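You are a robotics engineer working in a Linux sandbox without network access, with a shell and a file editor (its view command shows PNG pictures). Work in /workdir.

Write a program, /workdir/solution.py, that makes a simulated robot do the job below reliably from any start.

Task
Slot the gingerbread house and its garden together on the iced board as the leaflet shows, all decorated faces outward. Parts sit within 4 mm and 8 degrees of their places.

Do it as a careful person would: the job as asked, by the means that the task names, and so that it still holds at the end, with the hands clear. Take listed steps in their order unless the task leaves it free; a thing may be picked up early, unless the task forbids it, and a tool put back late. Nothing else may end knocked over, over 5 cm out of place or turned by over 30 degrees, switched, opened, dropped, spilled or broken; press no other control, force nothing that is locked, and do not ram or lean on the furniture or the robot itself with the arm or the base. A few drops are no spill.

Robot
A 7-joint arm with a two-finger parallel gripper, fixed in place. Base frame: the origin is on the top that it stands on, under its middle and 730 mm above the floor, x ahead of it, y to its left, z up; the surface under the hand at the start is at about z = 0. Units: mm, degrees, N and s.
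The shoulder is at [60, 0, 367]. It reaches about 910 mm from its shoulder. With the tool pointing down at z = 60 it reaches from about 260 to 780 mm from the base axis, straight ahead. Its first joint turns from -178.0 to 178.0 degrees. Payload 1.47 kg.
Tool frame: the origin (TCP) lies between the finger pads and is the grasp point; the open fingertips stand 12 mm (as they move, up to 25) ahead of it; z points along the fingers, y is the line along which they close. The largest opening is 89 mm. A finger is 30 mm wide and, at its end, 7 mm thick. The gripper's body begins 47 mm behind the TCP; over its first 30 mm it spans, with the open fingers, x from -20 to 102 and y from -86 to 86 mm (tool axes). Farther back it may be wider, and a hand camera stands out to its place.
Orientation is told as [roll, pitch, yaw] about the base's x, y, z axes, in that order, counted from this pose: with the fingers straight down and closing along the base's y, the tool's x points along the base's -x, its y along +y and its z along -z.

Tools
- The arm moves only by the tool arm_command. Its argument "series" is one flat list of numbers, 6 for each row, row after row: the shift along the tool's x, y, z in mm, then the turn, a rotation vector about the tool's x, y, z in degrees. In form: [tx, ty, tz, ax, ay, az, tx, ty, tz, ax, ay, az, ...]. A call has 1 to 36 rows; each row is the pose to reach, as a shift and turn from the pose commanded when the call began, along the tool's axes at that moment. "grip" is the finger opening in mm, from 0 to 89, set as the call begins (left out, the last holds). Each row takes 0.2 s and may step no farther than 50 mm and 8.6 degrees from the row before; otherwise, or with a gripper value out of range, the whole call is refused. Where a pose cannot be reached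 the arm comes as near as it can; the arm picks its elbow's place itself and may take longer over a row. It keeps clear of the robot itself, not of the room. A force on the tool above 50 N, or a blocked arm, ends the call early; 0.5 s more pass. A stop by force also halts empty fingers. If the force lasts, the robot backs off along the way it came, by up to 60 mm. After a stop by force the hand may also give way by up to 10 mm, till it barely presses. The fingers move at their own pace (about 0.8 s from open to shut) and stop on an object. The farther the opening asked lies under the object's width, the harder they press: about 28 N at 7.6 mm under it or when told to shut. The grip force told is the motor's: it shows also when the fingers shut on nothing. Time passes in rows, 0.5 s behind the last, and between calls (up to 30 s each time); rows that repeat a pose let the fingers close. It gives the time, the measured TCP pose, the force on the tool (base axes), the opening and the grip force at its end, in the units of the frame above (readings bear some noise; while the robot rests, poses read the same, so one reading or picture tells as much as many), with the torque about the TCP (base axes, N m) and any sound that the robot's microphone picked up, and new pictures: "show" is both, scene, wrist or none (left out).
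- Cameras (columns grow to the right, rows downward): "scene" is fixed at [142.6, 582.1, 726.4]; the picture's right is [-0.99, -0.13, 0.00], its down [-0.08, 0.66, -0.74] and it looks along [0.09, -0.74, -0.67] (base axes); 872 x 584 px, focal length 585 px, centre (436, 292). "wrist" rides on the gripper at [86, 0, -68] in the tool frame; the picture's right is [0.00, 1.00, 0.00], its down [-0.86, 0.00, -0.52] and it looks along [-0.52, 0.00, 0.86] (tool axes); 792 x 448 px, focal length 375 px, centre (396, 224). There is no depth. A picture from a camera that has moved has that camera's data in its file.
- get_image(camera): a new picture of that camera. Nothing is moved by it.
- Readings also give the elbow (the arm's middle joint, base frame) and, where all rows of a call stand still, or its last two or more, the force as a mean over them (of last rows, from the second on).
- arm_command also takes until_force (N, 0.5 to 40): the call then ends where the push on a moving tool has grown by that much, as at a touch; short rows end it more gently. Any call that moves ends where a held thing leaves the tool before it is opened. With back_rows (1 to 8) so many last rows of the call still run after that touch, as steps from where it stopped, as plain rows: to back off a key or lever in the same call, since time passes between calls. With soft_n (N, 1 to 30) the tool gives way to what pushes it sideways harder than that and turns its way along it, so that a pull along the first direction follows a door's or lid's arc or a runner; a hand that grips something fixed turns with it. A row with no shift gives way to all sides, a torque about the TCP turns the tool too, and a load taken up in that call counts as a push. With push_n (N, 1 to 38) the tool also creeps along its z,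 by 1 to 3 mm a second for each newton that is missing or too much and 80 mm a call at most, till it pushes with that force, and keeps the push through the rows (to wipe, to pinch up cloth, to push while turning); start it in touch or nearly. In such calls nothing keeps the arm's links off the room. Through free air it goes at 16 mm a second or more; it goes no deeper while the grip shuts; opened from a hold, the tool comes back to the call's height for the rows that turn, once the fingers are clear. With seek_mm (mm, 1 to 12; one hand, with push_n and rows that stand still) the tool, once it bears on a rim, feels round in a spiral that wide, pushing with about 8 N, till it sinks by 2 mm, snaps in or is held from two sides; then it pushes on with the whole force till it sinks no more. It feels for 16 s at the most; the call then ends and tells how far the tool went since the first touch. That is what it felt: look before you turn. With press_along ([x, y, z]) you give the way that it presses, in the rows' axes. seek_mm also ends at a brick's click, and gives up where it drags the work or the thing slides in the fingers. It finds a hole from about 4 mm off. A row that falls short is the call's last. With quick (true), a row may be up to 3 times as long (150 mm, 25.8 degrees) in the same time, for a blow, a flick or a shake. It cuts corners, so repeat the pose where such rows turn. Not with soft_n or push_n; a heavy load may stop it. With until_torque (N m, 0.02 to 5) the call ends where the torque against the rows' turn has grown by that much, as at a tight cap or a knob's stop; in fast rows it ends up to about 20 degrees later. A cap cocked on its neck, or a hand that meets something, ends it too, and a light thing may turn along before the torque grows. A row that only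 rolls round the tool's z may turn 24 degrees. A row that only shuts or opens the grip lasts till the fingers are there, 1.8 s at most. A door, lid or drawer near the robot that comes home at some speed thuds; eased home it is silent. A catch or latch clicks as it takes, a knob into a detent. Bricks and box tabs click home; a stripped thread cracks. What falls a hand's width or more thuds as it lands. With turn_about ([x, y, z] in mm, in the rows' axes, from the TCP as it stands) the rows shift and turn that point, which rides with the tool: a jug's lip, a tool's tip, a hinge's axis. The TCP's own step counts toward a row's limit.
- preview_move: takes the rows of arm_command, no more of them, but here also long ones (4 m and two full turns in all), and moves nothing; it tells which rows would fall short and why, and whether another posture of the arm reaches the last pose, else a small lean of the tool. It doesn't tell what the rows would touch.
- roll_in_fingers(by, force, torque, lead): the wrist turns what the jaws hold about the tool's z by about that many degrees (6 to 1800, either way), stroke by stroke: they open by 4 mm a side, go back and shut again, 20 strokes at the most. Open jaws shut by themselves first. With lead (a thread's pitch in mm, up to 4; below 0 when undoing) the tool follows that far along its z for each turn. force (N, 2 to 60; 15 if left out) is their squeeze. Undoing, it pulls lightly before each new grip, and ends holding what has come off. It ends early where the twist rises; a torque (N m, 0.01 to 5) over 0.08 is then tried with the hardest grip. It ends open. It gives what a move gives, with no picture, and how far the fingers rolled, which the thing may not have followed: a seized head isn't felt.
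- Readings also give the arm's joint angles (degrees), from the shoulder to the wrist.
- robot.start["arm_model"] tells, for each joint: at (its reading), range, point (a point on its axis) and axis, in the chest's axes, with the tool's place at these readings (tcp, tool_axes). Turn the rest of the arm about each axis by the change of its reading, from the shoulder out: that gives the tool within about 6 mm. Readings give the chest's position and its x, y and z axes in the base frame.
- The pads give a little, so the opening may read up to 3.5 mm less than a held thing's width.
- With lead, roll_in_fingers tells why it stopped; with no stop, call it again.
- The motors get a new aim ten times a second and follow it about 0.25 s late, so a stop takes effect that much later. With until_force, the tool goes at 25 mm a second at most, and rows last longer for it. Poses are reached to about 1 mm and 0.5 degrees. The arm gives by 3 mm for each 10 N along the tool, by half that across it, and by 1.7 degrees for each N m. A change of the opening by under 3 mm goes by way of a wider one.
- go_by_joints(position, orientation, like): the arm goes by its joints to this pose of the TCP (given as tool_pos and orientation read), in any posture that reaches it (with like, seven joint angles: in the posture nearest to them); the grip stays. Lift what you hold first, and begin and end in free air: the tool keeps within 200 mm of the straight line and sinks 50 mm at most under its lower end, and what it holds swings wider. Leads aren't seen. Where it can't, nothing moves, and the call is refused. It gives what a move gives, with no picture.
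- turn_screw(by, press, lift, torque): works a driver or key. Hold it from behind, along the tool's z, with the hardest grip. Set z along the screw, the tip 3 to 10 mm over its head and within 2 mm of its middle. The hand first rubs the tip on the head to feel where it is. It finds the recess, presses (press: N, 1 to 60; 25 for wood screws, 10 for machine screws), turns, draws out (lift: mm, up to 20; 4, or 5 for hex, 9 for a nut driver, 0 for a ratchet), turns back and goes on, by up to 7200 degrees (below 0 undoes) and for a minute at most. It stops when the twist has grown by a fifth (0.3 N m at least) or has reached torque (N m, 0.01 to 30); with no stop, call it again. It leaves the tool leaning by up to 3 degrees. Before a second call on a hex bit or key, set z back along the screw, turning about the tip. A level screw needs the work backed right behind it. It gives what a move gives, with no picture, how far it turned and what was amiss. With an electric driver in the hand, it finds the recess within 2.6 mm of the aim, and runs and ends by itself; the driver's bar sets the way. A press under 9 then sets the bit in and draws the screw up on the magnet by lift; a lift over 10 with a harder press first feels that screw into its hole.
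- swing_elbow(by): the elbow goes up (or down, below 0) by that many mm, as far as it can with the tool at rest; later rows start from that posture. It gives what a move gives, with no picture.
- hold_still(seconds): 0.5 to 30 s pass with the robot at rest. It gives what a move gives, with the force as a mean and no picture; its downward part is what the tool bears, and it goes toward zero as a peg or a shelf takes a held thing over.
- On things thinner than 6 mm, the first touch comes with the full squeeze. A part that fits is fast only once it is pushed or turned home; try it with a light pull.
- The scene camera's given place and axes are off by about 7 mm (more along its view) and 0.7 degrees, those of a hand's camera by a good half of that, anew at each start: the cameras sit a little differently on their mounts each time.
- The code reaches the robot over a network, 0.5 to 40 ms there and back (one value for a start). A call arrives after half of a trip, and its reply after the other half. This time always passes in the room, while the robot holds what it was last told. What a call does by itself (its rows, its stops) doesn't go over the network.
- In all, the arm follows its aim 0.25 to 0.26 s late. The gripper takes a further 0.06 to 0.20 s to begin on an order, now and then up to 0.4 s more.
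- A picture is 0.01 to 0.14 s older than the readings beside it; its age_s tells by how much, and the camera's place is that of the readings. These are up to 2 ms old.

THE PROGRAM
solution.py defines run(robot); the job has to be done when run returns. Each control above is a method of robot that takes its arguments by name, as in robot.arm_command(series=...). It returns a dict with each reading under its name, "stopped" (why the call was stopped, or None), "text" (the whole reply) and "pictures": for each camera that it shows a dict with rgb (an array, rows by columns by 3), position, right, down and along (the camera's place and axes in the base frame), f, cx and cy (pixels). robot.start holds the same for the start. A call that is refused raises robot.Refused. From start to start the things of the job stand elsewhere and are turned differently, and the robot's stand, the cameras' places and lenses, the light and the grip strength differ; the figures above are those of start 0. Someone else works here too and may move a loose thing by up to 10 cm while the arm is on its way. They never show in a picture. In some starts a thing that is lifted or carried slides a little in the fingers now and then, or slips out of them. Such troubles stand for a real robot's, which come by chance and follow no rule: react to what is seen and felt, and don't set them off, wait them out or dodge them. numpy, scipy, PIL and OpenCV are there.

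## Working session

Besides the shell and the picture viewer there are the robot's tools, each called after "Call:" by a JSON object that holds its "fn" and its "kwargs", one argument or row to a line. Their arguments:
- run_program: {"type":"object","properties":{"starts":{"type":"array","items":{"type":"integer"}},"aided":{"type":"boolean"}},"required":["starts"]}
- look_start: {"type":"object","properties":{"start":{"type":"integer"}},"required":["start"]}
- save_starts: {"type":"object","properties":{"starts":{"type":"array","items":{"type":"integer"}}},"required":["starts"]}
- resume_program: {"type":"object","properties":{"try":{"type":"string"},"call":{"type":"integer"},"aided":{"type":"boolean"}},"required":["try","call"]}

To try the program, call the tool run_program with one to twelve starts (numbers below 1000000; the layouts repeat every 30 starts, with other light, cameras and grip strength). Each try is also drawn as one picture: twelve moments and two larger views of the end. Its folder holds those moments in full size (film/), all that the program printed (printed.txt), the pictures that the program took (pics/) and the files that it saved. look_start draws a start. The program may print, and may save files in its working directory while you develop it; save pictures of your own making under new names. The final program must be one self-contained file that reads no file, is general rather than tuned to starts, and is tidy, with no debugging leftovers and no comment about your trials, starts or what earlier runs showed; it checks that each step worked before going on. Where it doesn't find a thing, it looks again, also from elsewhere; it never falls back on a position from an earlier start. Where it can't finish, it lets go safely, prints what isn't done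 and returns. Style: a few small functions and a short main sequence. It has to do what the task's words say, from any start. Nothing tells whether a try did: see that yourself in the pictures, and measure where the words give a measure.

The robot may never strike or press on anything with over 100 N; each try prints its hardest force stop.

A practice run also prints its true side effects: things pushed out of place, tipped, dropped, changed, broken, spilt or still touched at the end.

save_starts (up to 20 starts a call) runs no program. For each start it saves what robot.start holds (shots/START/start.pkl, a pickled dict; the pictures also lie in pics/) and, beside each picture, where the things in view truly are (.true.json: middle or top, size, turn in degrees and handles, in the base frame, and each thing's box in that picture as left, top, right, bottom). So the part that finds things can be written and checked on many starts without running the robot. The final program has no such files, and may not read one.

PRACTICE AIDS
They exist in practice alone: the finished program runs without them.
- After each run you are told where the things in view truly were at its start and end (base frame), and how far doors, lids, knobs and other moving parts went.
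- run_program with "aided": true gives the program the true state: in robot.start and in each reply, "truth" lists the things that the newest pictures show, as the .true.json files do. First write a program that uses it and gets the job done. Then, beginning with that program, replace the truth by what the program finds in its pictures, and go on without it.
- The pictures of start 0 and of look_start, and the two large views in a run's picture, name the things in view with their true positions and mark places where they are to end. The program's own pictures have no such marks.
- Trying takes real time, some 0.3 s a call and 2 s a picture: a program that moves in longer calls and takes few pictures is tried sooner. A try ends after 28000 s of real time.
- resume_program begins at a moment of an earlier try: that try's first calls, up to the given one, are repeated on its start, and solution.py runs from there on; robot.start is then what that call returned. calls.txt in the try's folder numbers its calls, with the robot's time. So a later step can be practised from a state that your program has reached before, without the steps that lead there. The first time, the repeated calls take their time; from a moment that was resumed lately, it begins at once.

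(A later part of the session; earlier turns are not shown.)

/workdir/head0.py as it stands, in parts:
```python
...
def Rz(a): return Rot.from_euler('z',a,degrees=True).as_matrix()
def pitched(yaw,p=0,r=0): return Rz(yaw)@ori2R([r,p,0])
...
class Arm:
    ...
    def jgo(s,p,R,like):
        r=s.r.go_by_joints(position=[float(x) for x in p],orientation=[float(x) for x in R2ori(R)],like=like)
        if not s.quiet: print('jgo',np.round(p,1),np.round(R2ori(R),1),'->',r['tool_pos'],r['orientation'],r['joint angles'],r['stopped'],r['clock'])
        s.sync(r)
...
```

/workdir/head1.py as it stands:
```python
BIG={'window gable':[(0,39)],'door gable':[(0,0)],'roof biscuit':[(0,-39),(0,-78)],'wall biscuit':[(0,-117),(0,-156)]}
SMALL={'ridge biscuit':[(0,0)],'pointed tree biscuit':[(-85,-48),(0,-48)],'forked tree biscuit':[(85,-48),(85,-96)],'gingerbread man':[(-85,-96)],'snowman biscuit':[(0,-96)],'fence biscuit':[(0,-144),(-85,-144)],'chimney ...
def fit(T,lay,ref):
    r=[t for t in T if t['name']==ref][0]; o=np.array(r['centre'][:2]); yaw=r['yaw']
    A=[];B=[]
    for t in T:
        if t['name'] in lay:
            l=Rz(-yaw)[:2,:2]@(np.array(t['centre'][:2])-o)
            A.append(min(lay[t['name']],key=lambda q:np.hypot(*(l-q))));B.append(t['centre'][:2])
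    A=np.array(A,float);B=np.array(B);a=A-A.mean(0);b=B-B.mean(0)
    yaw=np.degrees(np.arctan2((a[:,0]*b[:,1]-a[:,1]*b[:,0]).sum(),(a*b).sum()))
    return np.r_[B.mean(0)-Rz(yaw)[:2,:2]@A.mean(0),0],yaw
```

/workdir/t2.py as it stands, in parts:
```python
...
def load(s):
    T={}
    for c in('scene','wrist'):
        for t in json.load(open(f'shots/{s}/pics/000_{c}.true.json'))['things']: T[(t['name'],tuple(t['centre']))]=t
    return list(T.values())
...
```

View /workdir/v/grip.png

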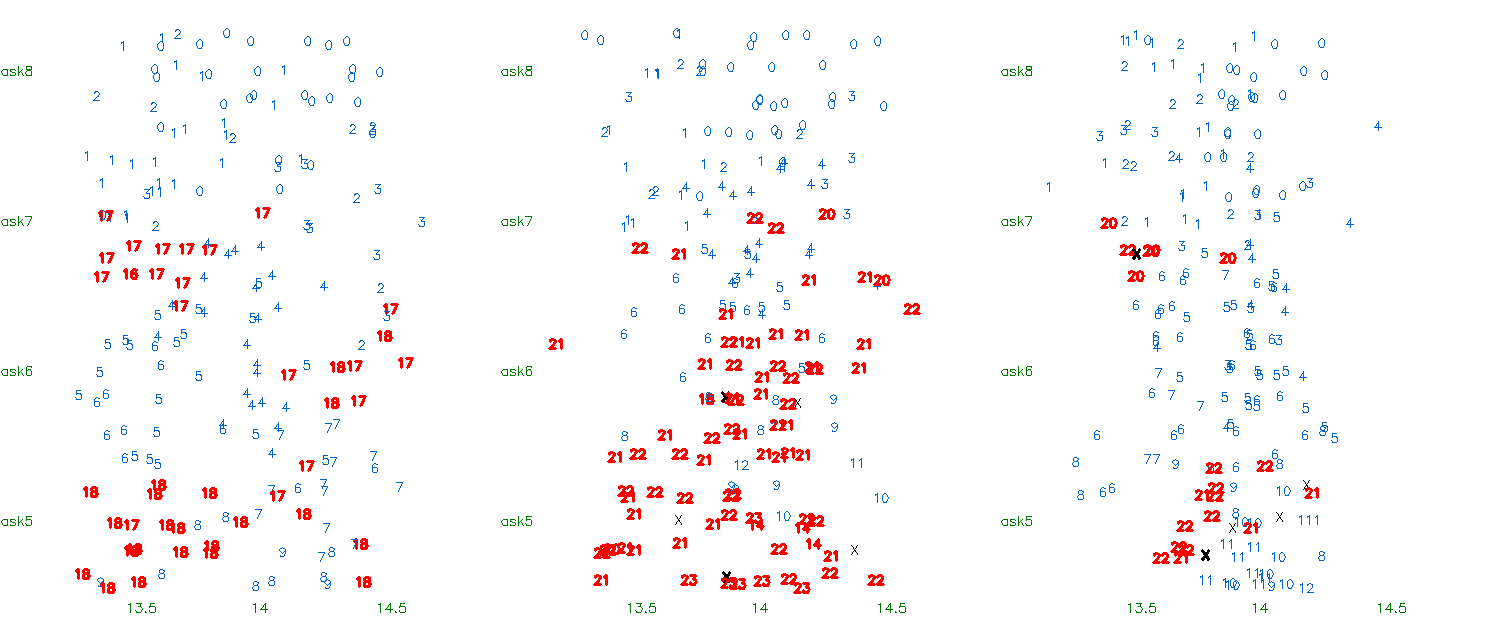

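```bash
cd /workdir && cat > lay.py <<'E'
import json,glob,numpy as np,pickle
exec(open('head0.py').read()); exec(open('head1.py').read())
def truth(s):
    T={}
    for f in sorted(glob.glob(f'shots/{s}/pics/*.true.json')):
        j=json.load(open(f)); j=j if isinstance(j,list) else j.get('things',j)
        for t in j: T[(t['name'],tuple(np.round(np.array(t['centre'])/8)))]=t
    return list(T.values())
if __name__=='__main__':
    print(open('shots/0/pics/000_scene.true.json').read()[:400])
    for s in range(30):
        T=truth(s); b=[t for t in T if t['name']=='iced board']
        out='%2d'%s
        if b:
            o=np.array(b[0]['centre']);y=b[0]['yaw']; out+=' board (%4d %4d) %4d front:'%(o[0],o[1],y)+''.join(' (%3d %4d)'%tuple((o+Rz(y)@[x,-85,0])[:2]) for x in (-118,-44,44,118))
        for lay,nm in ((BIG,'big'),(SMALL,'small')):
            for ref in lay:
                if len(lay[ref])==1 and any(t['name']==ref for t in T):
                    try:
                        r=[t for t in T if t['name']==ref][0]; oo=np.array(r['centre'])-Rz(r['yaw'])@np.r_[lay[ref][0],0]
                        l=Rz(-y)@(oo-o) if b else oo*0
                        out+=' | %s (%4d %4d) %4d rel(%4d %4d)'%(nm,oo[0],oo[1],r['yaw'],l[0],l[1]); break
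                    except Exception as e: pass
        for t in T:
            if 'leaflet' in t['name'] and 'ginger' in t['name'] and b: out+=' leaf %s %d'%(np.round(Rz(-y)@(np.array(t['centre'])-o))[:2],t['yaw']-y)
        print(out)
E
python3 lay.py
```

```text
{"time_s": 0.0, "things": [{"name": "iced board", "centre": [292.0, -118.0, 10.0], "size": [330.0, 235.0, 19.0], "yaw": -94.0, "tilt": 0, "foot_top_z": [0.0, 19.0], "box": [309, 272, 487, 431]}, {"name": "ridge biscuit", "centre": [357.0, -483.0, 36.0], "size": [150.0, 8.0, 60.0], "yaw": -110.0, "tilt": 0, "foot_top_z": [6.0, 66.0], "box": [385, 180, 423, 234]}, {"name": "door gable", "centre": [3
 0 board ( 292 -118)  -94 front: (215    5) (210  -68) (204 -155) (198 -229) | big ( 327  211)  -86 rel(-330   12) | small ( 357 -483) -110 rel( 359   90)
 1 board ( 278   28)  -88 front: (188  142) (191   69) (194  -18) (197  -92) | big ( 291  312)  -92 rel(-283   22) | small ( 276 -286)  -87 rel( 313  -12)
 2 board ( 282   51)  -87 front: (190  164) (194   90) (199    2) (203  -71) | big ( 295  333)  -87 rel(-281   27) | small ( 417 -303)  -79 rel( 360  116)
 3 board ( 279   40)  -98 front: (211  168) (200   95) (188    8) (178  -65) | big ( 286  350)  -89 rel(-308  -36) | small ( 298 -321)  -82 rel( 354   69)
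 4 board ( 248  240)  -88 front: (158  354) (161  281) (164  193) (167  119) | big ( 328  560)  -90 rel(-317   91) | small ( 386 -117) -104 rel( 361  125)
 5 board ( 264   34)  -99 front: (198  163) (186   90) (173    3) (161  -69) | big ( 338  361)  -79 rel(-335   22) | small ( 295 -304)  -73 rel( 328   83)
 6 board ( 251  251)  -88 front: (161  365) (164  292) (167  204) (170  130) | big ( 363  533)  -93 rel(-277  121) | small ( 393 -129) -101 rel( 384  128)
 7 board ( 262  235)  -98 front: (194  363) (183  290) (171  203) (161  129) | big ( 281  533) -103 rel(-298  -21) | small ( 324  -82)  -67 rel( 305  105)
 8 board ( 252  331)  -83 front: (153  437) (162  364) (172  276) (182  203) | big ( 305  662)  -93 rel(-322   93) | small ( 373    4)  -76 rel( 339   80)
 9 board ( 445 -168)  137 front: (589 -186) (535 -135) (470  -75) (416  -25) | big ( 652 -373)  127 rel(-291    9) | small ( 244  142)  116 rel( 358  -89)
10 board ( 260  -67)  -87 front: (168   46) (172  -27) (177 -115) (181 -189) | big ( 313  245)  -89 rel(-309   69) | small ( 290 -390)  -63 rel( 324   13)
11 board ( 271   43)  -83 front: (172  149) (181   76) (191  -11) (201  -84) | big ( 249  337)  -90 rel(-294   13) | small ( 211 -325)  -98 rel( 357 -104)
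12 board ( 267  221)  -89 front: (179  337) (181  263) (182  175) (184  101) | big ( 235  546)  -88 rel(-326  -26) | small ( 342 -138) -110 rel( 360   68)
13 board ( 500   93) -135 front: (523  236) (471  184) (408  121) (356   69) | big ( 716  332) -116 rel(-322  -15) | small ( 313 -160) -110 rel( 311   46)
14 board ( 241  220)  -91 front: (158  339) (156  265) (155  177) (153  103) | big ( 386  525)  -98 rel(-307  140) | small ( 395  -92)  -90 rel( 309  159)
15 board ( 297  142)  -86 front: (203  253) (209  179) (215   92) (220   18) | big ( 283  438)  -86 rel(-296    6) | small ( 278 -229) -102 rel( 368  -44)
16 board ( 292   47)  -88 front: (202  161) (205   88) (208    0) (211  -73) | big ( 249  325)  -95 rel(-279  -33) | small ( 230 -322) -104 rel( 366  -74) leaf [108. 264.] -1
17 board ( 405   73) -139 front: (438  214) (382  166) (316  108) (260   59) | big ( 689  230) -135 rel(-318   67) | small ( 287 -291) -119 rel( 327  197)
18 board ( 260  -50)  -94 front: (183   73) (178    0) (172  -87) (166 -161) | big ( 376  246)  -85 rel(-303   95) | small ( 355 -387)  -69 rel( 329  118)
19 board ( 312  243)  -87 front: (220  356) (224  282) (229  194) (233  120) | big ( 289  549)  -90 rel(-306   -6) | small ( 342  -93)  -94 rel( 337   12)
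20 board ( 253  230)  -84 front: (156  338) (163  264) (173  177) (180  103) | big ( 262  520)  -90 rel(-287   39) | small ( 359 -170) -120 rel( 408   63)
21 board ( 263 -123)  -86 front: (169  -11) (175  -85) (181 -172) (186 -246) | big ( 398  157)  -94 rel(-270  154) | small ( 380 -481)  -92 rel( 365   91)
22 board ( 268  123)  -88 front: (178  237) (181  164) (184   76) (187    2) | big ( 309  418) -105 rel(-293   51) | small ( 284 -205)  -74 rel( 328    4) leaf [ 76. 247.] 1
23 board ( 270  -68)  -96 front: (197   58) (190  -15) (180 -102) (173 -176) | big ( 401  238)  -86 rel(-318   98) | small ( 306 -407)  -98 rel( 333   71)
24 board ( 266  342)  -86 front: (172  453) (178  379) (184  292) (189  218) | big ( 270  638)  -83 rel(-295   24) | small ( 404   -7)  -86 rel( 357  113)
25 board ( 261   -4)  -85 front: (166  106) (172   32) (180  -55) (186 -128) | big ( 318  304)  -88 rel(-302   83) | small ( 213 -325)  -79 rel( 315  -75)
26 board ( 291 -261)  -86 front: (197 -149) (203 -223) (209 -310) (214 -384) | big ( 386   64)  -86 rel(-317  117) | small ( 285 -595)  -74 rel( 332  -29)
27 board ( 280   -9)  -94 front: (203  114) (198   40) (192  -46) (186 -120) | big ( 303  300)  -95 rel(-310    1) | small ( 298 -356)  -77 rel( 344   42)
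28 board ( 309  -15)  -89 front: (221  101) (223   27) (224  -60) (226 -134) | big ( 246  284)  -98 rel(-300  -57) | small ( 372 -336)  -59 rel( 322   57)
29 board ( 311  239)  -87 front: (219  352) (223  278) (228  190) (232  116) | big ( 262  543)  -82 rel(-306  -32) | small ( 348 -108)  -65 rel( 348   18)
```

```bash
cd /workdir && grep -h -o '{"name": "gingerbread house leaflet[^}]*}' shots/*/pics/*.true.json; python3 - <<'E'
import cv2,numpy as np
ims=[cv2.imread(f'shots/{s}/pics/000_scene.png') for s in (22,16,14,25)]
cv2.imwrite('v/m.png',np.vstack([np.hstack(ims[:2]),np.hstack(ims[2:])]))
E
```

```text
{"name": "gingerbread house leaflet", "centre": [560.0, -52.0, 133.0], "size": [420.0, 193.0, 265.0], "yaw": -89.0, "tilt": 0, "foot_top_z": [0.0, 265.0], "box": [556, 151, 824, 411]}
{"name": "gingerbread house leaflet", "centre": [560.0, -52.0, 133.0], "size": [420.0, 193.0, 265.0], "yaw": -89.0, "tilt": 0, "foot_top_z": [0.0, 265.0], "box": [219, 129, 792, 448]}
{"name": "gingerbread house leaflet", "centre": [517.0, 56.0, 133.0], "size": [420.0, 193.0, 265.0], "yaw": -87.0, "tilt": 0, "foot_top_z": [0.0, 265.0], "box": [188, 79, 388, 347]}
{"name": "gingerbread house leaflet", "centre": [517.0, 56.0, 133.0], "size": [420.0, 193.0, 265.0], "yaw": -87.0, "tilt": 0, "foot_top_z": [0.0, 265.0], "box": [0, 69, 379, 448]}
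```

View /workdir/v/m.png

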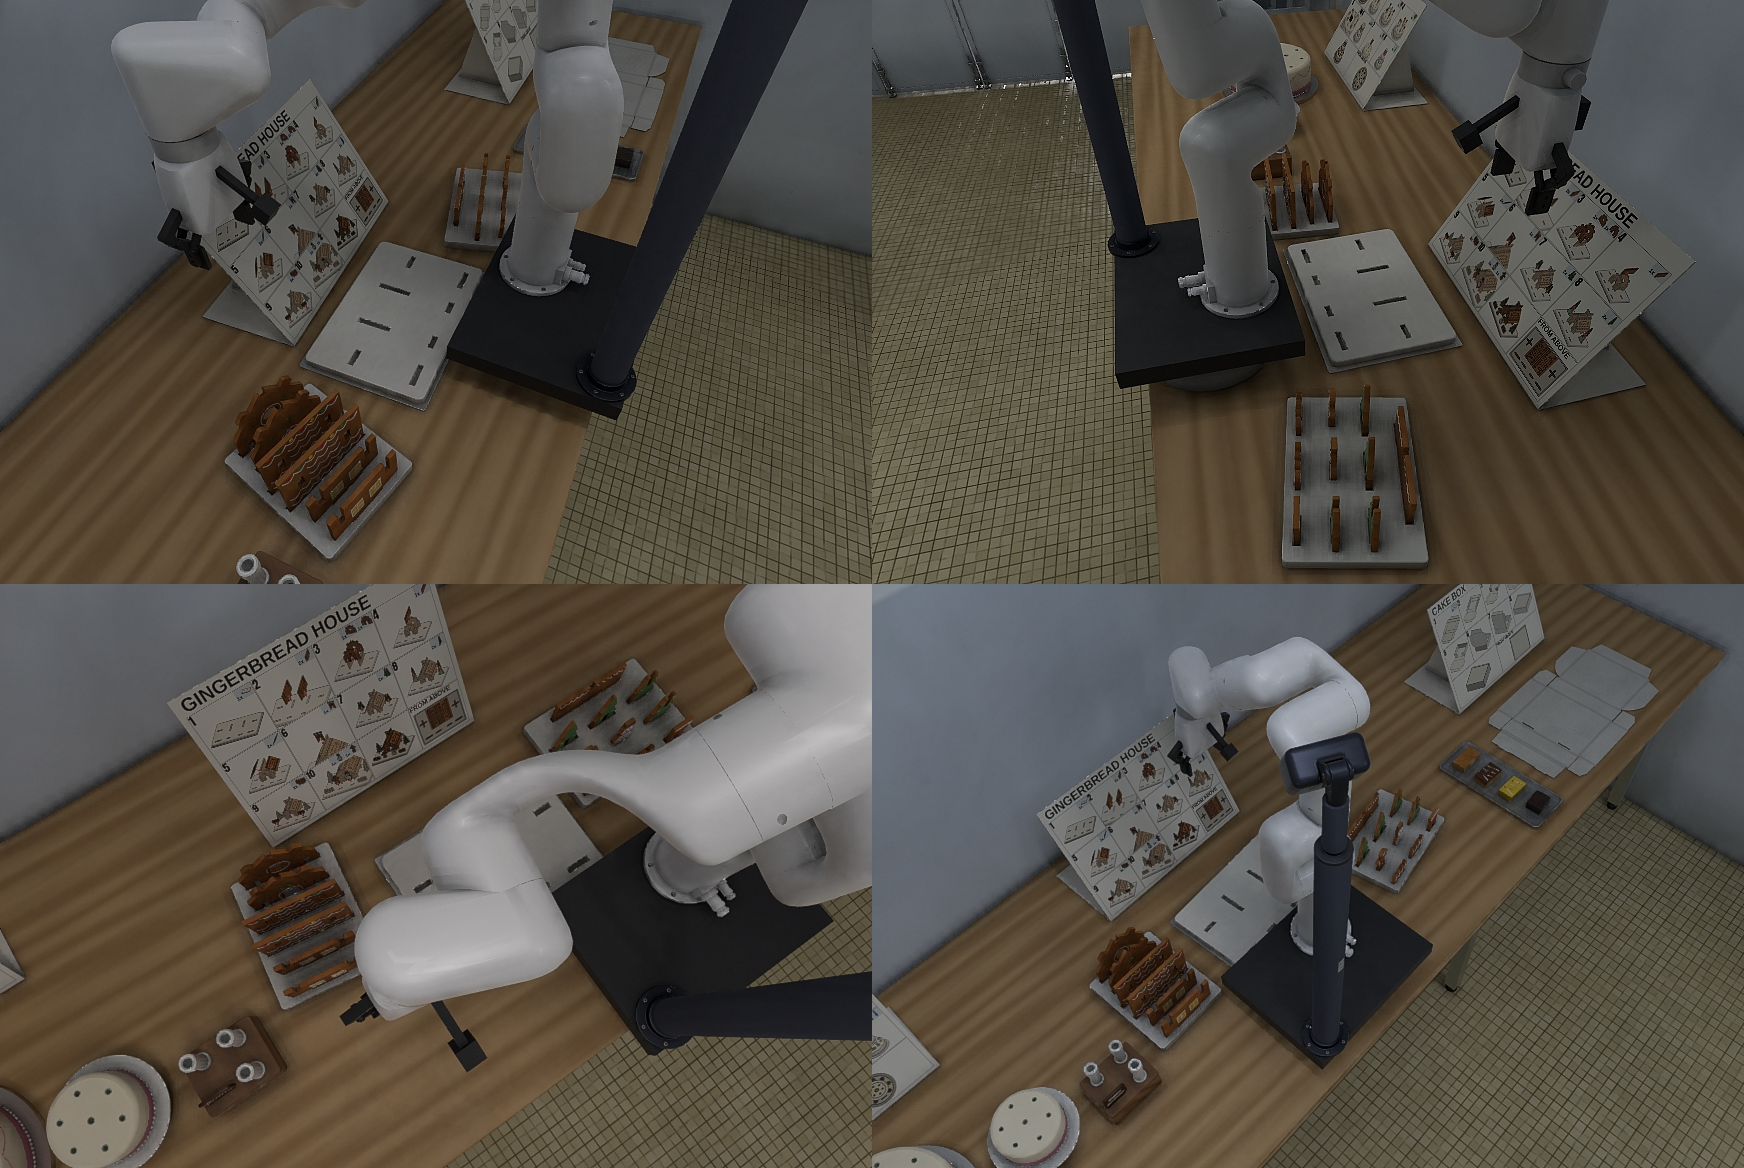

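```bash
cd /workdir && cat > lay2.py <<'E'
from lay import *
def poses(s):
    T=truth(s); b=[t for t in T if t['name']=='iced board'][0]; out={'board':(np.array(b['centre'][:2]+[0.]),b['yaw'])}
    for lay,nm in ((BIG,'big'),(SMALL,'small')):
        for ref in lay:
            if len(lay[ref])==1 and any(t['name']==ref for t in T):
                r=[t for t in T if t['name']==ref][0]; out[nm]=((np.array(r['centre'])-Rz(r['yaw'])@np.r_[lay[ref][0],0])*[1,1,0],r['yaw']); break
    return out
def clear(p,yaw,hx=22,hy=58):
    g=np.array([[a,b,0] for a in np.linspace(-hx,hx,5) for b in np.linspace(-hy,hy,9)])@Rz(yaw).T+p
    d=np.maximum(np.array([-142,-100])-g[:,:2],g[:,:2]-np.array([128,237]))
    return np.where((d<0).all(1),d.max(1),np.linalg.norm(np.maximum(d,0),axis=1)).min()
if __name__=='__main__':
  for s in range(30):
    P=poses(s); out='%2d'%s
    for lay,nm in ((BIG,'big'),(SMALL,'small')):
        o,y=P[nm]
        for n,L in lay.items():
            for l in L:
                p=o+Rz(y)@np.r_[l,0]; r=np.hypot(p[0]-60,p[1]); c=clear(p,y)
                if c<15 or r<205: out+=' | %s%s (%d,%d) r%d%s'%(n[:5],l,p[0],p[1],r,' C%d'%c if c<15 else '')
    print(out)
E
python3 lay2.py
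```

```text
 0 | wall (0, -156) (171,200) r229 C-15
 1
 2
 3
 4 | fence(0, -144) (246,-82) r203
 5
 6
 7 | point(-85, -48) (246,-22) r187 | ginge(-85, -96) (202,-41) r148 C12 | fence(0, -144) (191,-138) r190 | fence(-85, -144) (158,-60) r115 C-31
 8 | fence(0, -144) (233,-30) r175 | fence(-85, -144) (212,51) r161
 9
10 | wall (0, -117) (196,243) r278 C10 | wall (0, -156) (157,242) r261 C-17
11
12 | fence(0, -144) (206,-88) r171 | fence(-85, -144) (235,-8) r175
13 | ginge(-85, -96) (251,-47) r197 | fence(0, -144) (177,-110) r161 C-4 | fence(-85, -144) (206,-30) r149
14 | fence(-85, -144) (250,-7) r191
15 | ginge(-85, -96) (201,-125) r189 | fence(-85, -144) (154,-115) r149 C-17
16
17 | fence(-85, -144) (202,-146) r204
18
19 | ginge(-85, -96) (252,-1) r192 | fence(0, -144) (198,-82) r161 C10 | fence(-85, -144) (204,1) r144
20 | fence(0, -144) (234,-98) r199
21
22 | ginge(-85, -96) (168,-149) r184 | fence(-85, -144) (122,-162) r174
23
24 | fence(0, -144) (260,-17) r201
25
26 | wall (0, -156) (230,53) r178
27
28
29 | ginge(-85, -96) (225,-71) r179 | fence(-85, -144) (181,-91) r152 C-3
```

```bash
cd /workdir && cat head0.py head1.py > solution.py && cat >> solution.py <<'E'
import re
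def run(robot):
    a=Arm(robot)
    a.jgo([330,0,400],pitched(180),[0,0,0,120,0,60,0])
    first=True
    for y in (300,270,240,200,150,100,50,0,-50,-100,-130,-160):
        az=np.degrees(np.arctan2(y,220))
        for yaw in (90,270):
            for nm,like in (('std',[az,0,0,140,0,40,az+180-yaw]),('flip',[az-25,-15,20,155,-165,-40,(az-yaw+180)%360-180])):
                if nm=='flip' and abs(y)>200: continue
                R=pitched(yaw); p0=np.array([280,y,330.])
                try: a.jgo(p0,R,[float(v) for v in like])
                except robot.Refused as e: print(y,yaw,nm,'refused',str(e)[:150]); continue
                out=''
                for z in (60,85,110):
                    pts=[[280,y,z]]+[[x,y,z] for x in np.arange(240,102,-4.)]
                    s=[float(v) for q in pts for v in np.r_[a.R.T@(np.array(q)-a.p),0,0,0]]
                    t=robot.preview_move(series=s)['text']
                    if first: print(t); first=False
                    m=re.search(r'rows? (\d+)',t.split('short')[-1]) if 'short' in t else None
                    m=re.search(r'short: rows? (\d+)([^\n]*)',t)
                    out+=' | z%d x%s %s'%(z,pts[int(m.group(1))-1][0] if m else None,m.group(2)[:70] if m else '')
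                print(y,yaw,nm,np.round(a.last['joint angles']).astype(int).tolist(),out)
E
```

```text
(no output)
```

Call:
{"fn": "run_program", "kwargs": {
  "starts": [17]
}}

```text
start 17: the program ran to its end; ended at 196 s after 163 calls; force stops 0; side effects: none; picture: runs/013_start17/film.png
truly, at the start (base frame, mm): iced board middle [405.0, 73.0, 10.0], turned -139.0 degrees; ridge biscuit middle [287.0, -291.0, 36.0], turned -119.0 degrees; door gable middle [689.0, 231.0, 63.0], turned -135.0 degrees; window gable middle [717.0, 203.0, 63.0], turned -135.0 degrees; chimney biscuit middle [120.0, -295.0, 36.0], turned -119.0 degrees; gingerbread man middle [245.0, -170.0, 44.0], turned -119.0 degrees; snowman biscuit middle [203.0, -244.0, 45.0], turned -119.0 degrees; wall biscuit middle [579.0, 342.0, 43.0], turned -135.0 degrees; roof biscuit middle [634.0, 286.0, 56.0], turned -135.0 degrees; forked tree biscuit middle [162.0, -318.0, 47.0], turned -119.0 degrees; pointed tree biscuit middle [287.0, -194.0, 51.0], turned -119.0 degrees; fence biscuit middle [203.0, -146.0, 30.0], turned -119.0 degrees; wall biscuit middle [607.0, 314.0, 43.0], turned -135.0 degrees; roof biscuit middle [662.0, 259.0, 56.0], turned -135.0 degrees; forked tree biscuit middle [203.0, -342.0, 47.0], turned -119.0 degrees; pointed tree biscuit middle [245.0, -268.0, 51.0], turned -119.0 degrees
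truly, at the end (base frame, mm): iced board middle [405.0, 73.0, 10.0], turned -139.0 degrees; ridge biscuit middle [287.0, -291.0, 36.0], turned -119.0 degrees; door gable middle [689.0, 231.0, 63.0], turned -135.0 degrees; window gable middle [717.0, 203.0, 63.0], turned -135.0 degrees; chimney biscuit middle [120.0, -295.0, 36.0], turned -119.0 degrees; gingerbread man middle [245.0, -170.0, 44.0], turned -119.0 degrees; snowman biscuit middle [203.0, -244.0, 45.0], turned -119.0 degrees; wall biscuit middle [579.0, 342.0, 43.0], turned -135.0 degrees; roof biscuit middle [634.0, 286.0, 56.0], turned -135.0 degrees; forked tree biscuit middle [162.0, -318.0, 47.0], turned -119.0 degrees; pointed tree biscuit middle [287.0, -194.0, 51.0], turned -119.0 degrees; fence biscuit middle [203.0, -146.0, 30.0], turned -119.0 degrees; wall biscuit middle [607.0, 314.0, 43.0], turned -135.0 degrees; roof biscuit middle [662.0, 259.0, 56.0], turned -135.0 degrees; forked tree biscuit middle [203.0, -342.0, 47.0], turned -119.0 degrees; pointed tree biscuit middle [245.0, -268.0, 51.0], turned -119.0 degrees
, 9, 10, 11, 12, 13, 14, 15, 16, 17, 18, 19, 20, 21, 22, 23, 24, 25, 2 | z85 x192.0 , 15, 16, 17, 18, 19, 20, 21, 22, 23, 24, 25, 26, 27, 28, 29, 30, 31,  | z110 x188.0 , 16, 17, 18, 19, 20, 21, 22, 23, 24, 25, 26, 27, 28, 29, 30, 31, 32, 
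-130 90 std [-30, -45, 0, 153, 0, 72, 60]  | z60 x204.0 , 12, 13, 14, 15, 16, 17, 18, 19, 20, 21, 22, 23, 24, 25, 26, 27, 28,  | z85 x192.0 , 15, 16, 17, 18, 19, 20, 21, 22, 23, 24, 25, 26, 27, 28, 29, 30, 31,  | z110 x184.0 , 17, 18, 19, 20, 21, 22, 23, 24, 25, 26, 27, 28, 29, 30, 31, 32, 33, 
-130 90 flip [-86, -18, 44, 130, -166, -64, -139]  | z60 x280 , 2, 3, 4, 5, 6, 7, 8, 9, 10, 11, 12, 13, 14, 15, 16, 17, 18, 19, 20,  | z85 x240.0 , 3, 4, 5, 6, 7, 8, 9, 10, 11, 12, 13, 14, 15, 16, 17, 18, 19, 20, 21, | z110 x188.0 , 16, 17, 18, 19, 20, 21, 22, 23, 24, 25, 26, 27, 28, 29, 30, 31, 32, 
-130 270 std [-29, -45, -1, 154, -1, 71, -119]  | z60 x204.0 , 12, 13, 14, 15, 16, 17, 18, 19, 20, 21, 22, 23, 24, 25, 26, 27, 28,  | z85 x192.0 , 15, 16, 17, 18, 19, 20, 21, 22, 23, 24, 25, 26, 27, 28, 29, 30, 31,  | z110 x184.0 , 17, 18, 19, 20, 21, 22, 23, 24, 25, 26, 27, 28, 29, 30, 31, 32, 33, 
-130 270 flip [-81, -17, 41, 130, -168, -64, 43]  | z60 x204.0 , 12, 13, 14, 15, 16, 17, 18, 19, 20, 21, 22, 23, 24, 25, 26, 27, 28,  | z85 x192.0 , 15, 16, 17, 18, 19, 20, 21, 22, 23, 24, 25, 26, 27, 28, 29, 30, 31,  | z110 x188.0 , 16, 17, 18, 19, 20, 21, 22, 23, 24, 25, 26, 27, 28, 29, 30, 31, 32, 
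-160 90 std [-37, -41, 1, 151, 1, 70, 54]  | z60 xNone  | z85 xNone  | z110 x128.0 , 31, 32, 33, 34, 35, 36 (row 30: the arm would meet the robot's body;
-160 90 flip [-82, -12, 40, 126, -172, -63, -137]  | z60 x280 , 2, 3, 4, 5, 6, 7, 8, 9, 10, 11, 12, 13, 14, 15, 16, 17, 18, 19, 20,  | z85 x280 , 2, 3, 4, 5, 6, 7, 8, 9, 10, 11, 12, 13, 14, 15, 16, 17, 18, 19, 20,  | z110 x188.0 , 16, 17, 18, 19, 20, 21, 22, 23, 24, 25, 26, 27, 28, 29, 30, 31, 32, 
-160 270 std [-34, -41, -2, 151, -2, 70, -125]  | z60 x128.0 , 31, 32, 33, 34, 35, 36 (row 30: the arm would meet the robot's body; | z85 x112.0 , 35, 36 (row 34: the arm would meet the robot's body; short by 6.0 mm | z110 x136.0 , 29, 30, 31, 32, 33, 34, 35, 36 (row 28: the arm would meet the robot
-160 270 flip [-88, -13, 44, 126, -170, -63, 41]  | z60 x140.0 , 28, 29, 30, 31, 32, 33, 34, 35, 36 (row 27: the arm would meet the r | z85 x148.0 , 26, 27, 28, 29, 30, 31, 32, 33, 34, 35, 36 (row 25: the arm would me | z110 x120.0 , 33, 34, 35, 36 (row 32: the arm would meet the robot's body; short b
```

```bash
cd /workdir && head -3 runs/013_start17/printed.txt | cut -c1-900; python3 - <<'E'
import re
for l in open('/workdir/runs/013_start17/printed.txt'):
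    if '|' in l: print(l.split('|')[0].strip().ljust(52),re.findall(r'z\d+ x(\w+)',l))
    elif 'refused' in l: print(l[:150])
E
```

```text
every row is in reach
300 90 std [44, -19, 9, 135, 3, 64, 141]  | z60 xNone  | z85 xNone  | z110 xNone 
300 270 std [53, -19, 0, 136, 0, 63, -37]  | z60 xNone  | z85 xNone  | z110 xNone 
300 90 std [44, -19, 9, 135, 3, 64, 141]             ['None', 'None', 'None']
300 270 std [53, -19, 0, 136, 0, 63, -37]            ['None', 'None', 'None']
270 90 std [40, -24, 9, 140, 4, 64, 137]             ['None', 'None', 'None']
270 270 std [53, -24, -2, 140, -1, 64, -39]          ['None', 'None', 'None']
240 90 std [42, -29, 4, 143, 2, 65, 136]             ['None', 'None', 'None']
240 270 std [48, -28, -1, 143, 0, 65, -42]           ['None', 'None', 'None']
200 90 std [39, -35, 3, 148, 2, 67, 131]             ['204', '192', '188']
200 90 flip [-14, -7, 52, 121, -174, -63, -55]       ['204', '192', '188']
200 270 std [42, -35, 0, 148, 0, 67, -48]            ['204', '192', '184']
200 270 flip [-8, -6, 47, 121, -175, -63, 126]       ['204', '192', '184']
150 90 std [32, -42, 2, 152, 2, 70, 123]             ['204', '192', '184']
150 90 flip [-20, -15, 45, 128, -168, -64, -72]      ['204', '192', '188']
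150 270 std [34, -43, 0, 152, 0, 70, -56]            ['204', '192', '188']
150 270 flip [-28, -18, 51, 128, -165, -64, 104]     ['204', '192', '184']
100 90 std [22, -48, 2, 155, 1, 73, 113]             ['204', '192', '200']
100 90 flip [-17, -18, 33, 132, -169, -64, -80]      ['208', '192', '188']
100 270 std [26, -49, -1, 155, -1, 73, -64]          ['204', '192', '200']
100 270 flip [-24, -20, 37, 132, -167, -64, 96]      ['204', '192', '188']
50 90 std [12, -53, 1, 157, 1, 76, 102]              ['208', '212', '224']
50 90 flip [-33, -22, 34, 135, -166, -65, -97]       ['208', '204', '204']
50 270 std [14, -53, -1, 157, -1, 76, -77]           ['208', '212', '224']
50 270 flip [-34, -23, 34, 135, -166, -65, 82]       ['208', '208', '204']
0 90 std [-2, -54, 1, 158, 1, 77, 89]                ['228', '224', '236']
0 90 flip [-45, -24, 32, 136, -166, -65, -111]       ['228', '224', '220']
0 270 std [1, -54, -1, 158, -1, 77, -89]             ['224', '224', '236']
0 270 flip [-45, -24, 33, 136, -166, -65, 70]        ['224', '224', '220']
-50 90 std refused it found no way there; nothing moved

-50 90 flip [-64, -24, 37, 135, -164, -66, -126]     ['240', '204', '204']
-50 270 std [-11, -53, -1, 157, -1, 76, -101]        ['208', '212', '228']
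-50 270 flip refused it found no way there; nothing moved

-100 90 std [-25, -48, 0, 155, 0, 73, 65]            ['204', '192', '200']
-100 90 flip [-72, -20, 37, 132, -167, -64, -133]    ['280', '192', '188']
-100 270 std [-24, -48, -1, 155, 0, 73, -114]        ['204', '192', '204']
-100 270 flip [-70, -19, 36, 132, -168, -64, 48]     ['216', '192', '188']
-130 90 std [-30, -45, 0, 153, 0, 72, 60]            ['204', '192', '184']
-130 90 flip [-86, -18, 44, 130, -166, -64, -139]    ['280', '240', '188']
-130 270 std [-29, -45, -1, 154, -1, 71, -119]       ['204', '192', '184']
-130 270 flip [-81, -17, 41, 130, -168, -64, 43]     ['204', '192', '188']
-160 90 std [-37, -41, 1, 151, 1, 70, 54]            ['None', 'None', '128']
-160 90 flip [-82, -12, 40, 126, -172, -63, -137]    ['280', '280', '188']
-160 270 std [-34, -41, -2, 151, -2, 70, -125]       ['128', '112', '136']
-160 270 flip [-88, -13, 44, 126, -170, -63, 41]     ['140', '148', '120']
```

```bash
cd /workdir && cat head0.py head1.py > solution.py && cat >> solution.py <<'E'
import re
def run(robot):
    a=Arm(robot)
    a.jgo([330,0,400],pitched(180),[0,0,0,120,0,60,0])
    robot.arm_command(series=[0.]*6,grip=14)
    for y in (260,230,200,100,50,25,0,-50,-100,-130,-150):
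        az=np.degrees(np.arctan2(y,220))
        for yaw in (90,270):
                like=[az,0,0,140,0,40,az+180-yaw]
                R=pitched(yaw); p0=np.array([330,y,330.])
                try: a.jgo(p0,R,[float(v) for v in like])
                except robot.Refused as e: print(y,yaw,'refused',str(e)[:150]); continue
                out=''
                for z,lean in ((62,0),(85,0),(110,0),(62,20),(62,-20),(90,20),(90,-20)):
                    RR=Rot.from_euler('x',-lean,degrees=True).as_matrix()@R
                    rv=Rot.from_matrix(a.R.T@RR).as_rotvec(degrees=True)
                    pts=[[300,y,z]]+[[x,y,z] for x in np.arange(240,102,-4.)]
                    s=[float(v) for q in pts for v in np.r_[a.R.T@(np.array(q)-a.p),rv]]
                    t=robot.preview_move(series=s)['text']
                    m=re.search(r'\(row (\d+): ([^;]*); short by ([\d.]+)',t)
                    out+=' | z%d l%d %s'%(z,lean,'%.0f%s'%(pts[int(m.group(1))-1][0]+float(m.group(3)),'' if 'body' in m.group(2) else '*') if m else '-' if 'every' in t else t[:200])
                print(y,yaw,out)
    print(t)
E
```

```text
(no output)
```

Call:
{"fn": "run_program", "kwargs": {
  "starts": [17]
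}}

```text
start 17: the program ran to its end; ended at 97 s after 178 calls; force stops 0; side effects: none; picture: runs/014_start17/film.png
truly, at the start (base frame, mm): iced board middle [405.0, 73.0, 10.0], turned -139.0 degrees; ridge biscuit middle [287.0, -291.0, 36.0], turned -119.0 degrees; door gable middle [689.0, 231.0, 63.0], turned -135.0 degrees; window gable middle [717.0, 203.0, 63.0], turned -135.0 degrees; chimney biscuit middle [120.0, -295.0, 36.0], turned -119.0 degrees; gingerbread man middle [245.0, -170.0, 44.0], turned -119.0 degrees; snowman biscuit middle [203.0, -244.0, 45.0], turned -119.0 degrees; wall biscuit middle [579.0, 342.0, 43.0], turned -135.0 degrees; roof biscuit middle [634.0, 286.0, 56.0], turned -135.0 degrees; forked tree biscuit middle [162.0, -318.0, 47.0], turned -119.0 degrees; pointed tree biscuit middle [287.0, -194.0, 51.0], turned -119.0 degrees; fence biscuit middle [203.0, -146.0, 30.0], turned -119.0 degrees; wall biscuit middle [607.0, 314.0, 43.0], turned -135.0 degrees; roof biscuit middle [662.0, 259.0, 56.0], turned -135.0 degrees; forked tree biscuit middle [203.0, -342.0, 47.0], turned -119.0 degrees; pointed tree biscuit middle [245.0, -268.0, 51.0], turned -119.0 degrees
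truly, at the end (base frame, mm): iced board middle [405.0, 73.0, 10.0], turned -139.0 degrees; ridge biscuit middle [287.0, -291.0, 36.0], turned -119.0 degrees; door gable middle [689.0, 231.0, 63.0], turned -135.0 degrees; window gable middle [717.0, 203.0, 63.0], turned -135.0 degrees; chimney biscuit middle [120.0, -295.0, 36.0], turned -119.0 degrees; gingerbread man middle [245.0, -170.0, 44.0], turned -119.0 degrees; snowman biscuit middle [203.0, -244.0, 45.0], turned -119.0 degrees; wall biscuit middle [579.0, 342.0, 43.0], turned -135.0 degrees; roof biscuit middle [634.0, 286.0, 56.0], turned -135.0 degrees; forked tree biscuit middle [162.0, -318.0, 47.0], turned -119.0 degrees; pointed tree biscuit middle [287.0, -194.0, 51.0], turned -119.0 degrees; fence biscuit middle [203.0, -146.0, 30.0], turned -119.0 degrees; wall biscuit middle [607.0, 314.0, 43.0], turned -135.0 degrees; roof biscuit middle [662.0, 259.0, 56.0], turned -135.0 degrees; forked tree biscuit middle [203.0, -342.0, 47.0], turned -119.0 degrees; pointed tree biscuit middle [245.0, -268.0, 51.0], turned -119.0 degrees
| z85 l0 - | z110 l0 - | z62 l20 - | z62 l-20 - | z90 l20 - | z90 l-20 -
230 90  | z62 l0 162 | z85 l0 153 | z110 l0 153 | z62 l20 148 | z62 l-20 198 | z90 l20 154 | z90 l-20 162
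230 270  | z62 l0 162 | z85 l0 157 | z110 l0 153 | z62 l20 152 | z62 l-20 198 | z90 l20 154 | z90 l-20 161
200 90  | z62 l0 197 | z85 l0 162 | z110 l0 161 | z62 l20 198 | z62 l-20 199 | z90 l20 161 | z90 l-20 162
200 270  | z62 l0 196 | z85 l0 162 | z110 l0 160 | z62 l20 197 | z62 l-20 198 | z90 l20 160 | z90 l-20 162
100 90  | z62 l0 196 | z85 l0 192* | z110 l0 203 | z62 l20 198 | z62 l-20 198 | z90 l20 160 | z90 l-20 214*
100 270  | z62 l0 196 | z85 l0 191* | z110 l0 203 | z62 l20 198 | z62 l-20 198 | z90 l20 161 | z90 l-20 216
50 90  | z62 l0 196 | z85 l0 217* | z110 l0 232 | z62 l20 198 | z62 l-20 200 | z90 l20 191 | z90 l-20 221*
50 270  | z62 l0 196 | z85 l0 217* | z110 l0 231* | z62 l20 198 | z62 l-20 203 | z90 l20 170 | z90 l-20 221*
25 90  | z62 l0 196 | z85 l0 223* | z110 l0 236 | z62 l20 198 | z62 l-20 203 | z90 l20 195 | z90 l-20 216*
25 270  | z62 l0 196 | z85 l0 223* | z110 l0 236 | z62 l20 198 | z62 l-20 204 | z90 l20 195 | z90 l-20 217*
0 90  | z62 l0 199 | z85 l0 225* | z110 l0 238 | z62 l20 200 | z62 l-20 198 | z90 l20 208 | z90 l-20 205*
0 270  | z62 l0 199 | z85 l0 225* | z110 l0 236 | z62 l20 199 | z62 l-20 199 | z90 l20 208 | z90 l-20 205*
-50 90  | z62 l0 196 | z85 l0 218* | z110 l0 231 | z62 l20 198 | z62 l-20 198 | z90 l20 223 | z90 l-20 169
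-50 270  | z62 l0 196 | z85 l0 218* | z110 l0 231* | z62 l20 198 | z62 l-20 199 | z90 l20 224 | z90 l-20 172
-100 90  | z62 l0 196 | z85 l0 192* | z110 l0 207 | z62 l20 199 | z62 l-20 198 | z90 l20 210* | z90 l-20 161
-100 270  | z62 l0 196 | z85 l0 193* | z110 l0 203 | z62 l20 198 | z62 l-20 198 | z90 l20 211 | z90 l-20 161
-130 90  | z62 l0 196 | z85 l0 163* | z110 l0 180* | z62 l20 198 | z62 l-20 167 | z90 l20 177 | z90 l-20 161
-130 270  | z62 l0 196 | z85 l0 162* | z110 l0 179 | z62 l20 198 | z62 l-20 169 | z90 l20 161 | z90 l-20 160
-150 90  | z62 l0 - | z85 l0 130* | z110 l0 156 | z62 l20 198 | z62 l-20 - | z90 l20 155 | z90 l-20 154
-150 270  | z62 l0 140 | z85 l0 129* | z110 l0 155 | z62 l20 197 | z62 l-20 - | z90 l20 156 | z90 l-20 154
would fall short: row 25, 26, 27, 28, 29, 30, 31, 32, 33, 34, 35, 36 (row 25: the arm would meet the robot's body; short by 6.0 mm and 0.0 degrees; no clear posture reaches the last pose from here; it does with the tool turned by [-11.0, 10.0, 4.0] degrees about the base axes)
```

```bash
cd /workdir && python3 - <<'E'
import pickle,cv2,numpy as np
L=pickle.load(open('runs/005_start0/log.pkl','rb'))
for i,l in enumerate(L[:19]): print(i,l['tool_pos'],l['orientation'],l['grip'],np.round(l['pictures']['wrist']['position']) if 'wrist' in l['pictures'] else None)
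ims=[L[i]['pictures']['wrist']['rgb'][:,:,::-1] for i in (0,3,7,12)]
cv2.imwrite('v/m.png',np.vstack([np.hstack(ims[:2]),np.hstack(ims[2:])]))
E
```

```text
0 [292.1, -153.6, 216.4] [0.1, 9.8, 89.9] 23.6 [ 292. -228.  298.]
1 [304.7, -130.7, 219.4] [0.1, 15.1, 135.3] 23.6 [ 351. -177.  307.]
2 [361.5, -117.4, 206.9] [0.1, 0.0, -179.7] 23.6 [ 448. -117.  275.]
3 [272.8, -118.5, 216.4] [0.0, 25.2, -179.9] 23.6 [ 322. -119.  314.]
4 [294.3, -117.8, 219.5] [-0.1, 19.9, -134.8] 23.6 [336. -77. 312.]
5 [293.0, -117.9, 219.2] [-0.1, 20.0, -90.2] 23.6 [294. -60. 312.]
6 [228.6, -219.3, 121.6] [-0.4, 10.2, -180.0] 23.6 [ 302. -220.  203.]
7 [330.1, -218.7, 121.8] [0.1, 9.9, -180.0] 23.6 [ 404. -219.  203.]
8 [230.7, -119.3, 121.4] [0.1, 9.9, -180.0] 23.6 [ 304. -119.  203.]
9 [328.9, -118.7, 120.5] [0.1, 10.0, 180.0] 23.6 [ 402. -119.  202.]
10 [265.7, -52.7, 119.9] [-0.1, 9.7, -180.0] 23.6 [340. -53. 201.]
11 [328.6, -21.1, 125.3] [0.0, 10.0, 179.8] 23.6 [402. -22. 207.]
12 [269.2, 197.6, 203.9] [0.0, 20.1, -90.0] 23.6 [269. 255. 297.]
13 [281.8, 219.3, 203.6] [0.1, 10.3, -134.9] 23.6 [333. 271. 286.]
14 [260.0, 207.0, 203.8] [0.1, 20.3, -179.9] 23.6 [318. 207. 297.]
15 [312.2, 208.2, 198.0] [-0.4, 0.2, -179.9] 23.6 [399. 208. 266.]
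16 [369.8, 207.2, 166.8] [-0.3, -25.2, -180.0] 23.6 [477. 207. 191.]
17 [315.6, 160.5, 188.4] [-0.1, -10.0, 134.9] 23.6 [384.  91. 240.]
18 [269.5, 216.0, 204.6] [-0.2, 20.0, 90.0] 23.6 [269. 158. 298.]
```

View /workdir/v/m.png

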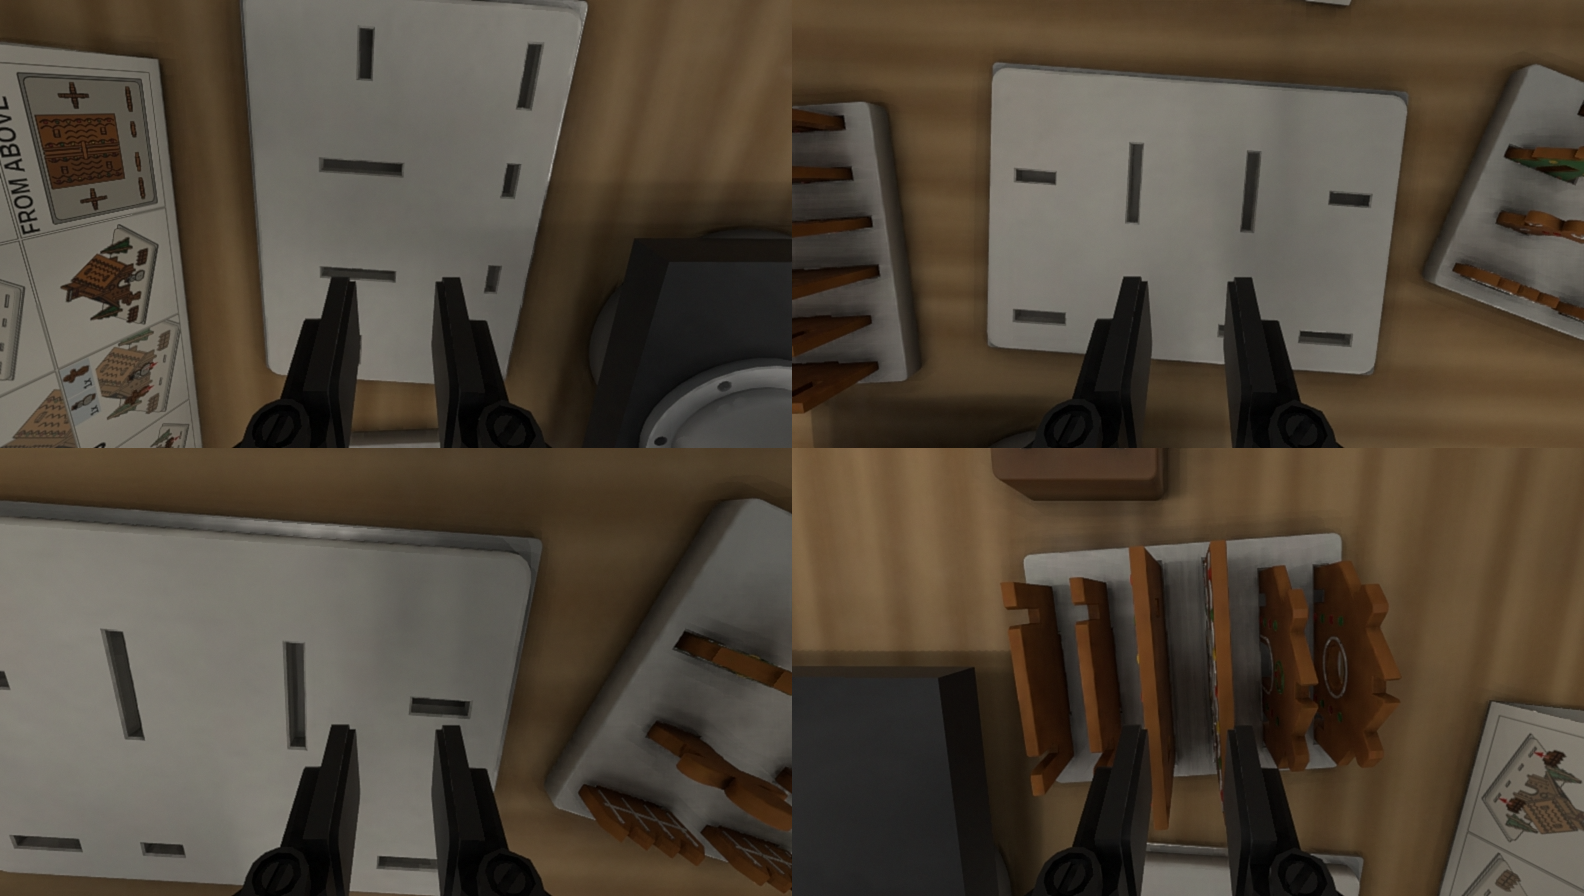

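```bash
cd /workdir && ls v | head -80; python3 - <<'E'
import pickle,cv2,numpy as np
L=pickle.load(open('runs/005_start0/log.pkl','rb'))
print({k:v for k,v in L[7]['pictures']['wrist'].items() if k!='rgb'})
im=L[7]['pictures']['wrist']['rgb'][:,:,::-1]
a=cv2.resize(im[170:310,90:490],None,fx=4,fy=4,interpolation=cv2.INTER_CUBIC)
im=L[12]['pictures']['wrist']['rgb'][:,:,::-1]
b=cv2.resize(im[70:240,200:600],None,fx=4,fy=4,interpolation=cv2.INTER_CUBIC)
cv2.imwrite('v/m.png',np.clip(np.vstack([a,b])*1.5,0,255).astype(np.uint8))
E
```

```text
a.png
grip.png
m.png
sc0.png
sc1.png
sc2.png
sc3.png
sc4.png
{'position': array([ 403.5, -219. ,  203.4]), 'right': array([ 1.4e-03, -1.0e+00,  4.0e-04]), 'down': array([-0.9323, -0.0011,  0.3618]), 'along': array([-3.618e-01, -8.000e-04, -9.323e-01]), 'f': 374.6, 'cx': 396.0, 'cy': 224.0, 'age_s': 0.093}
```

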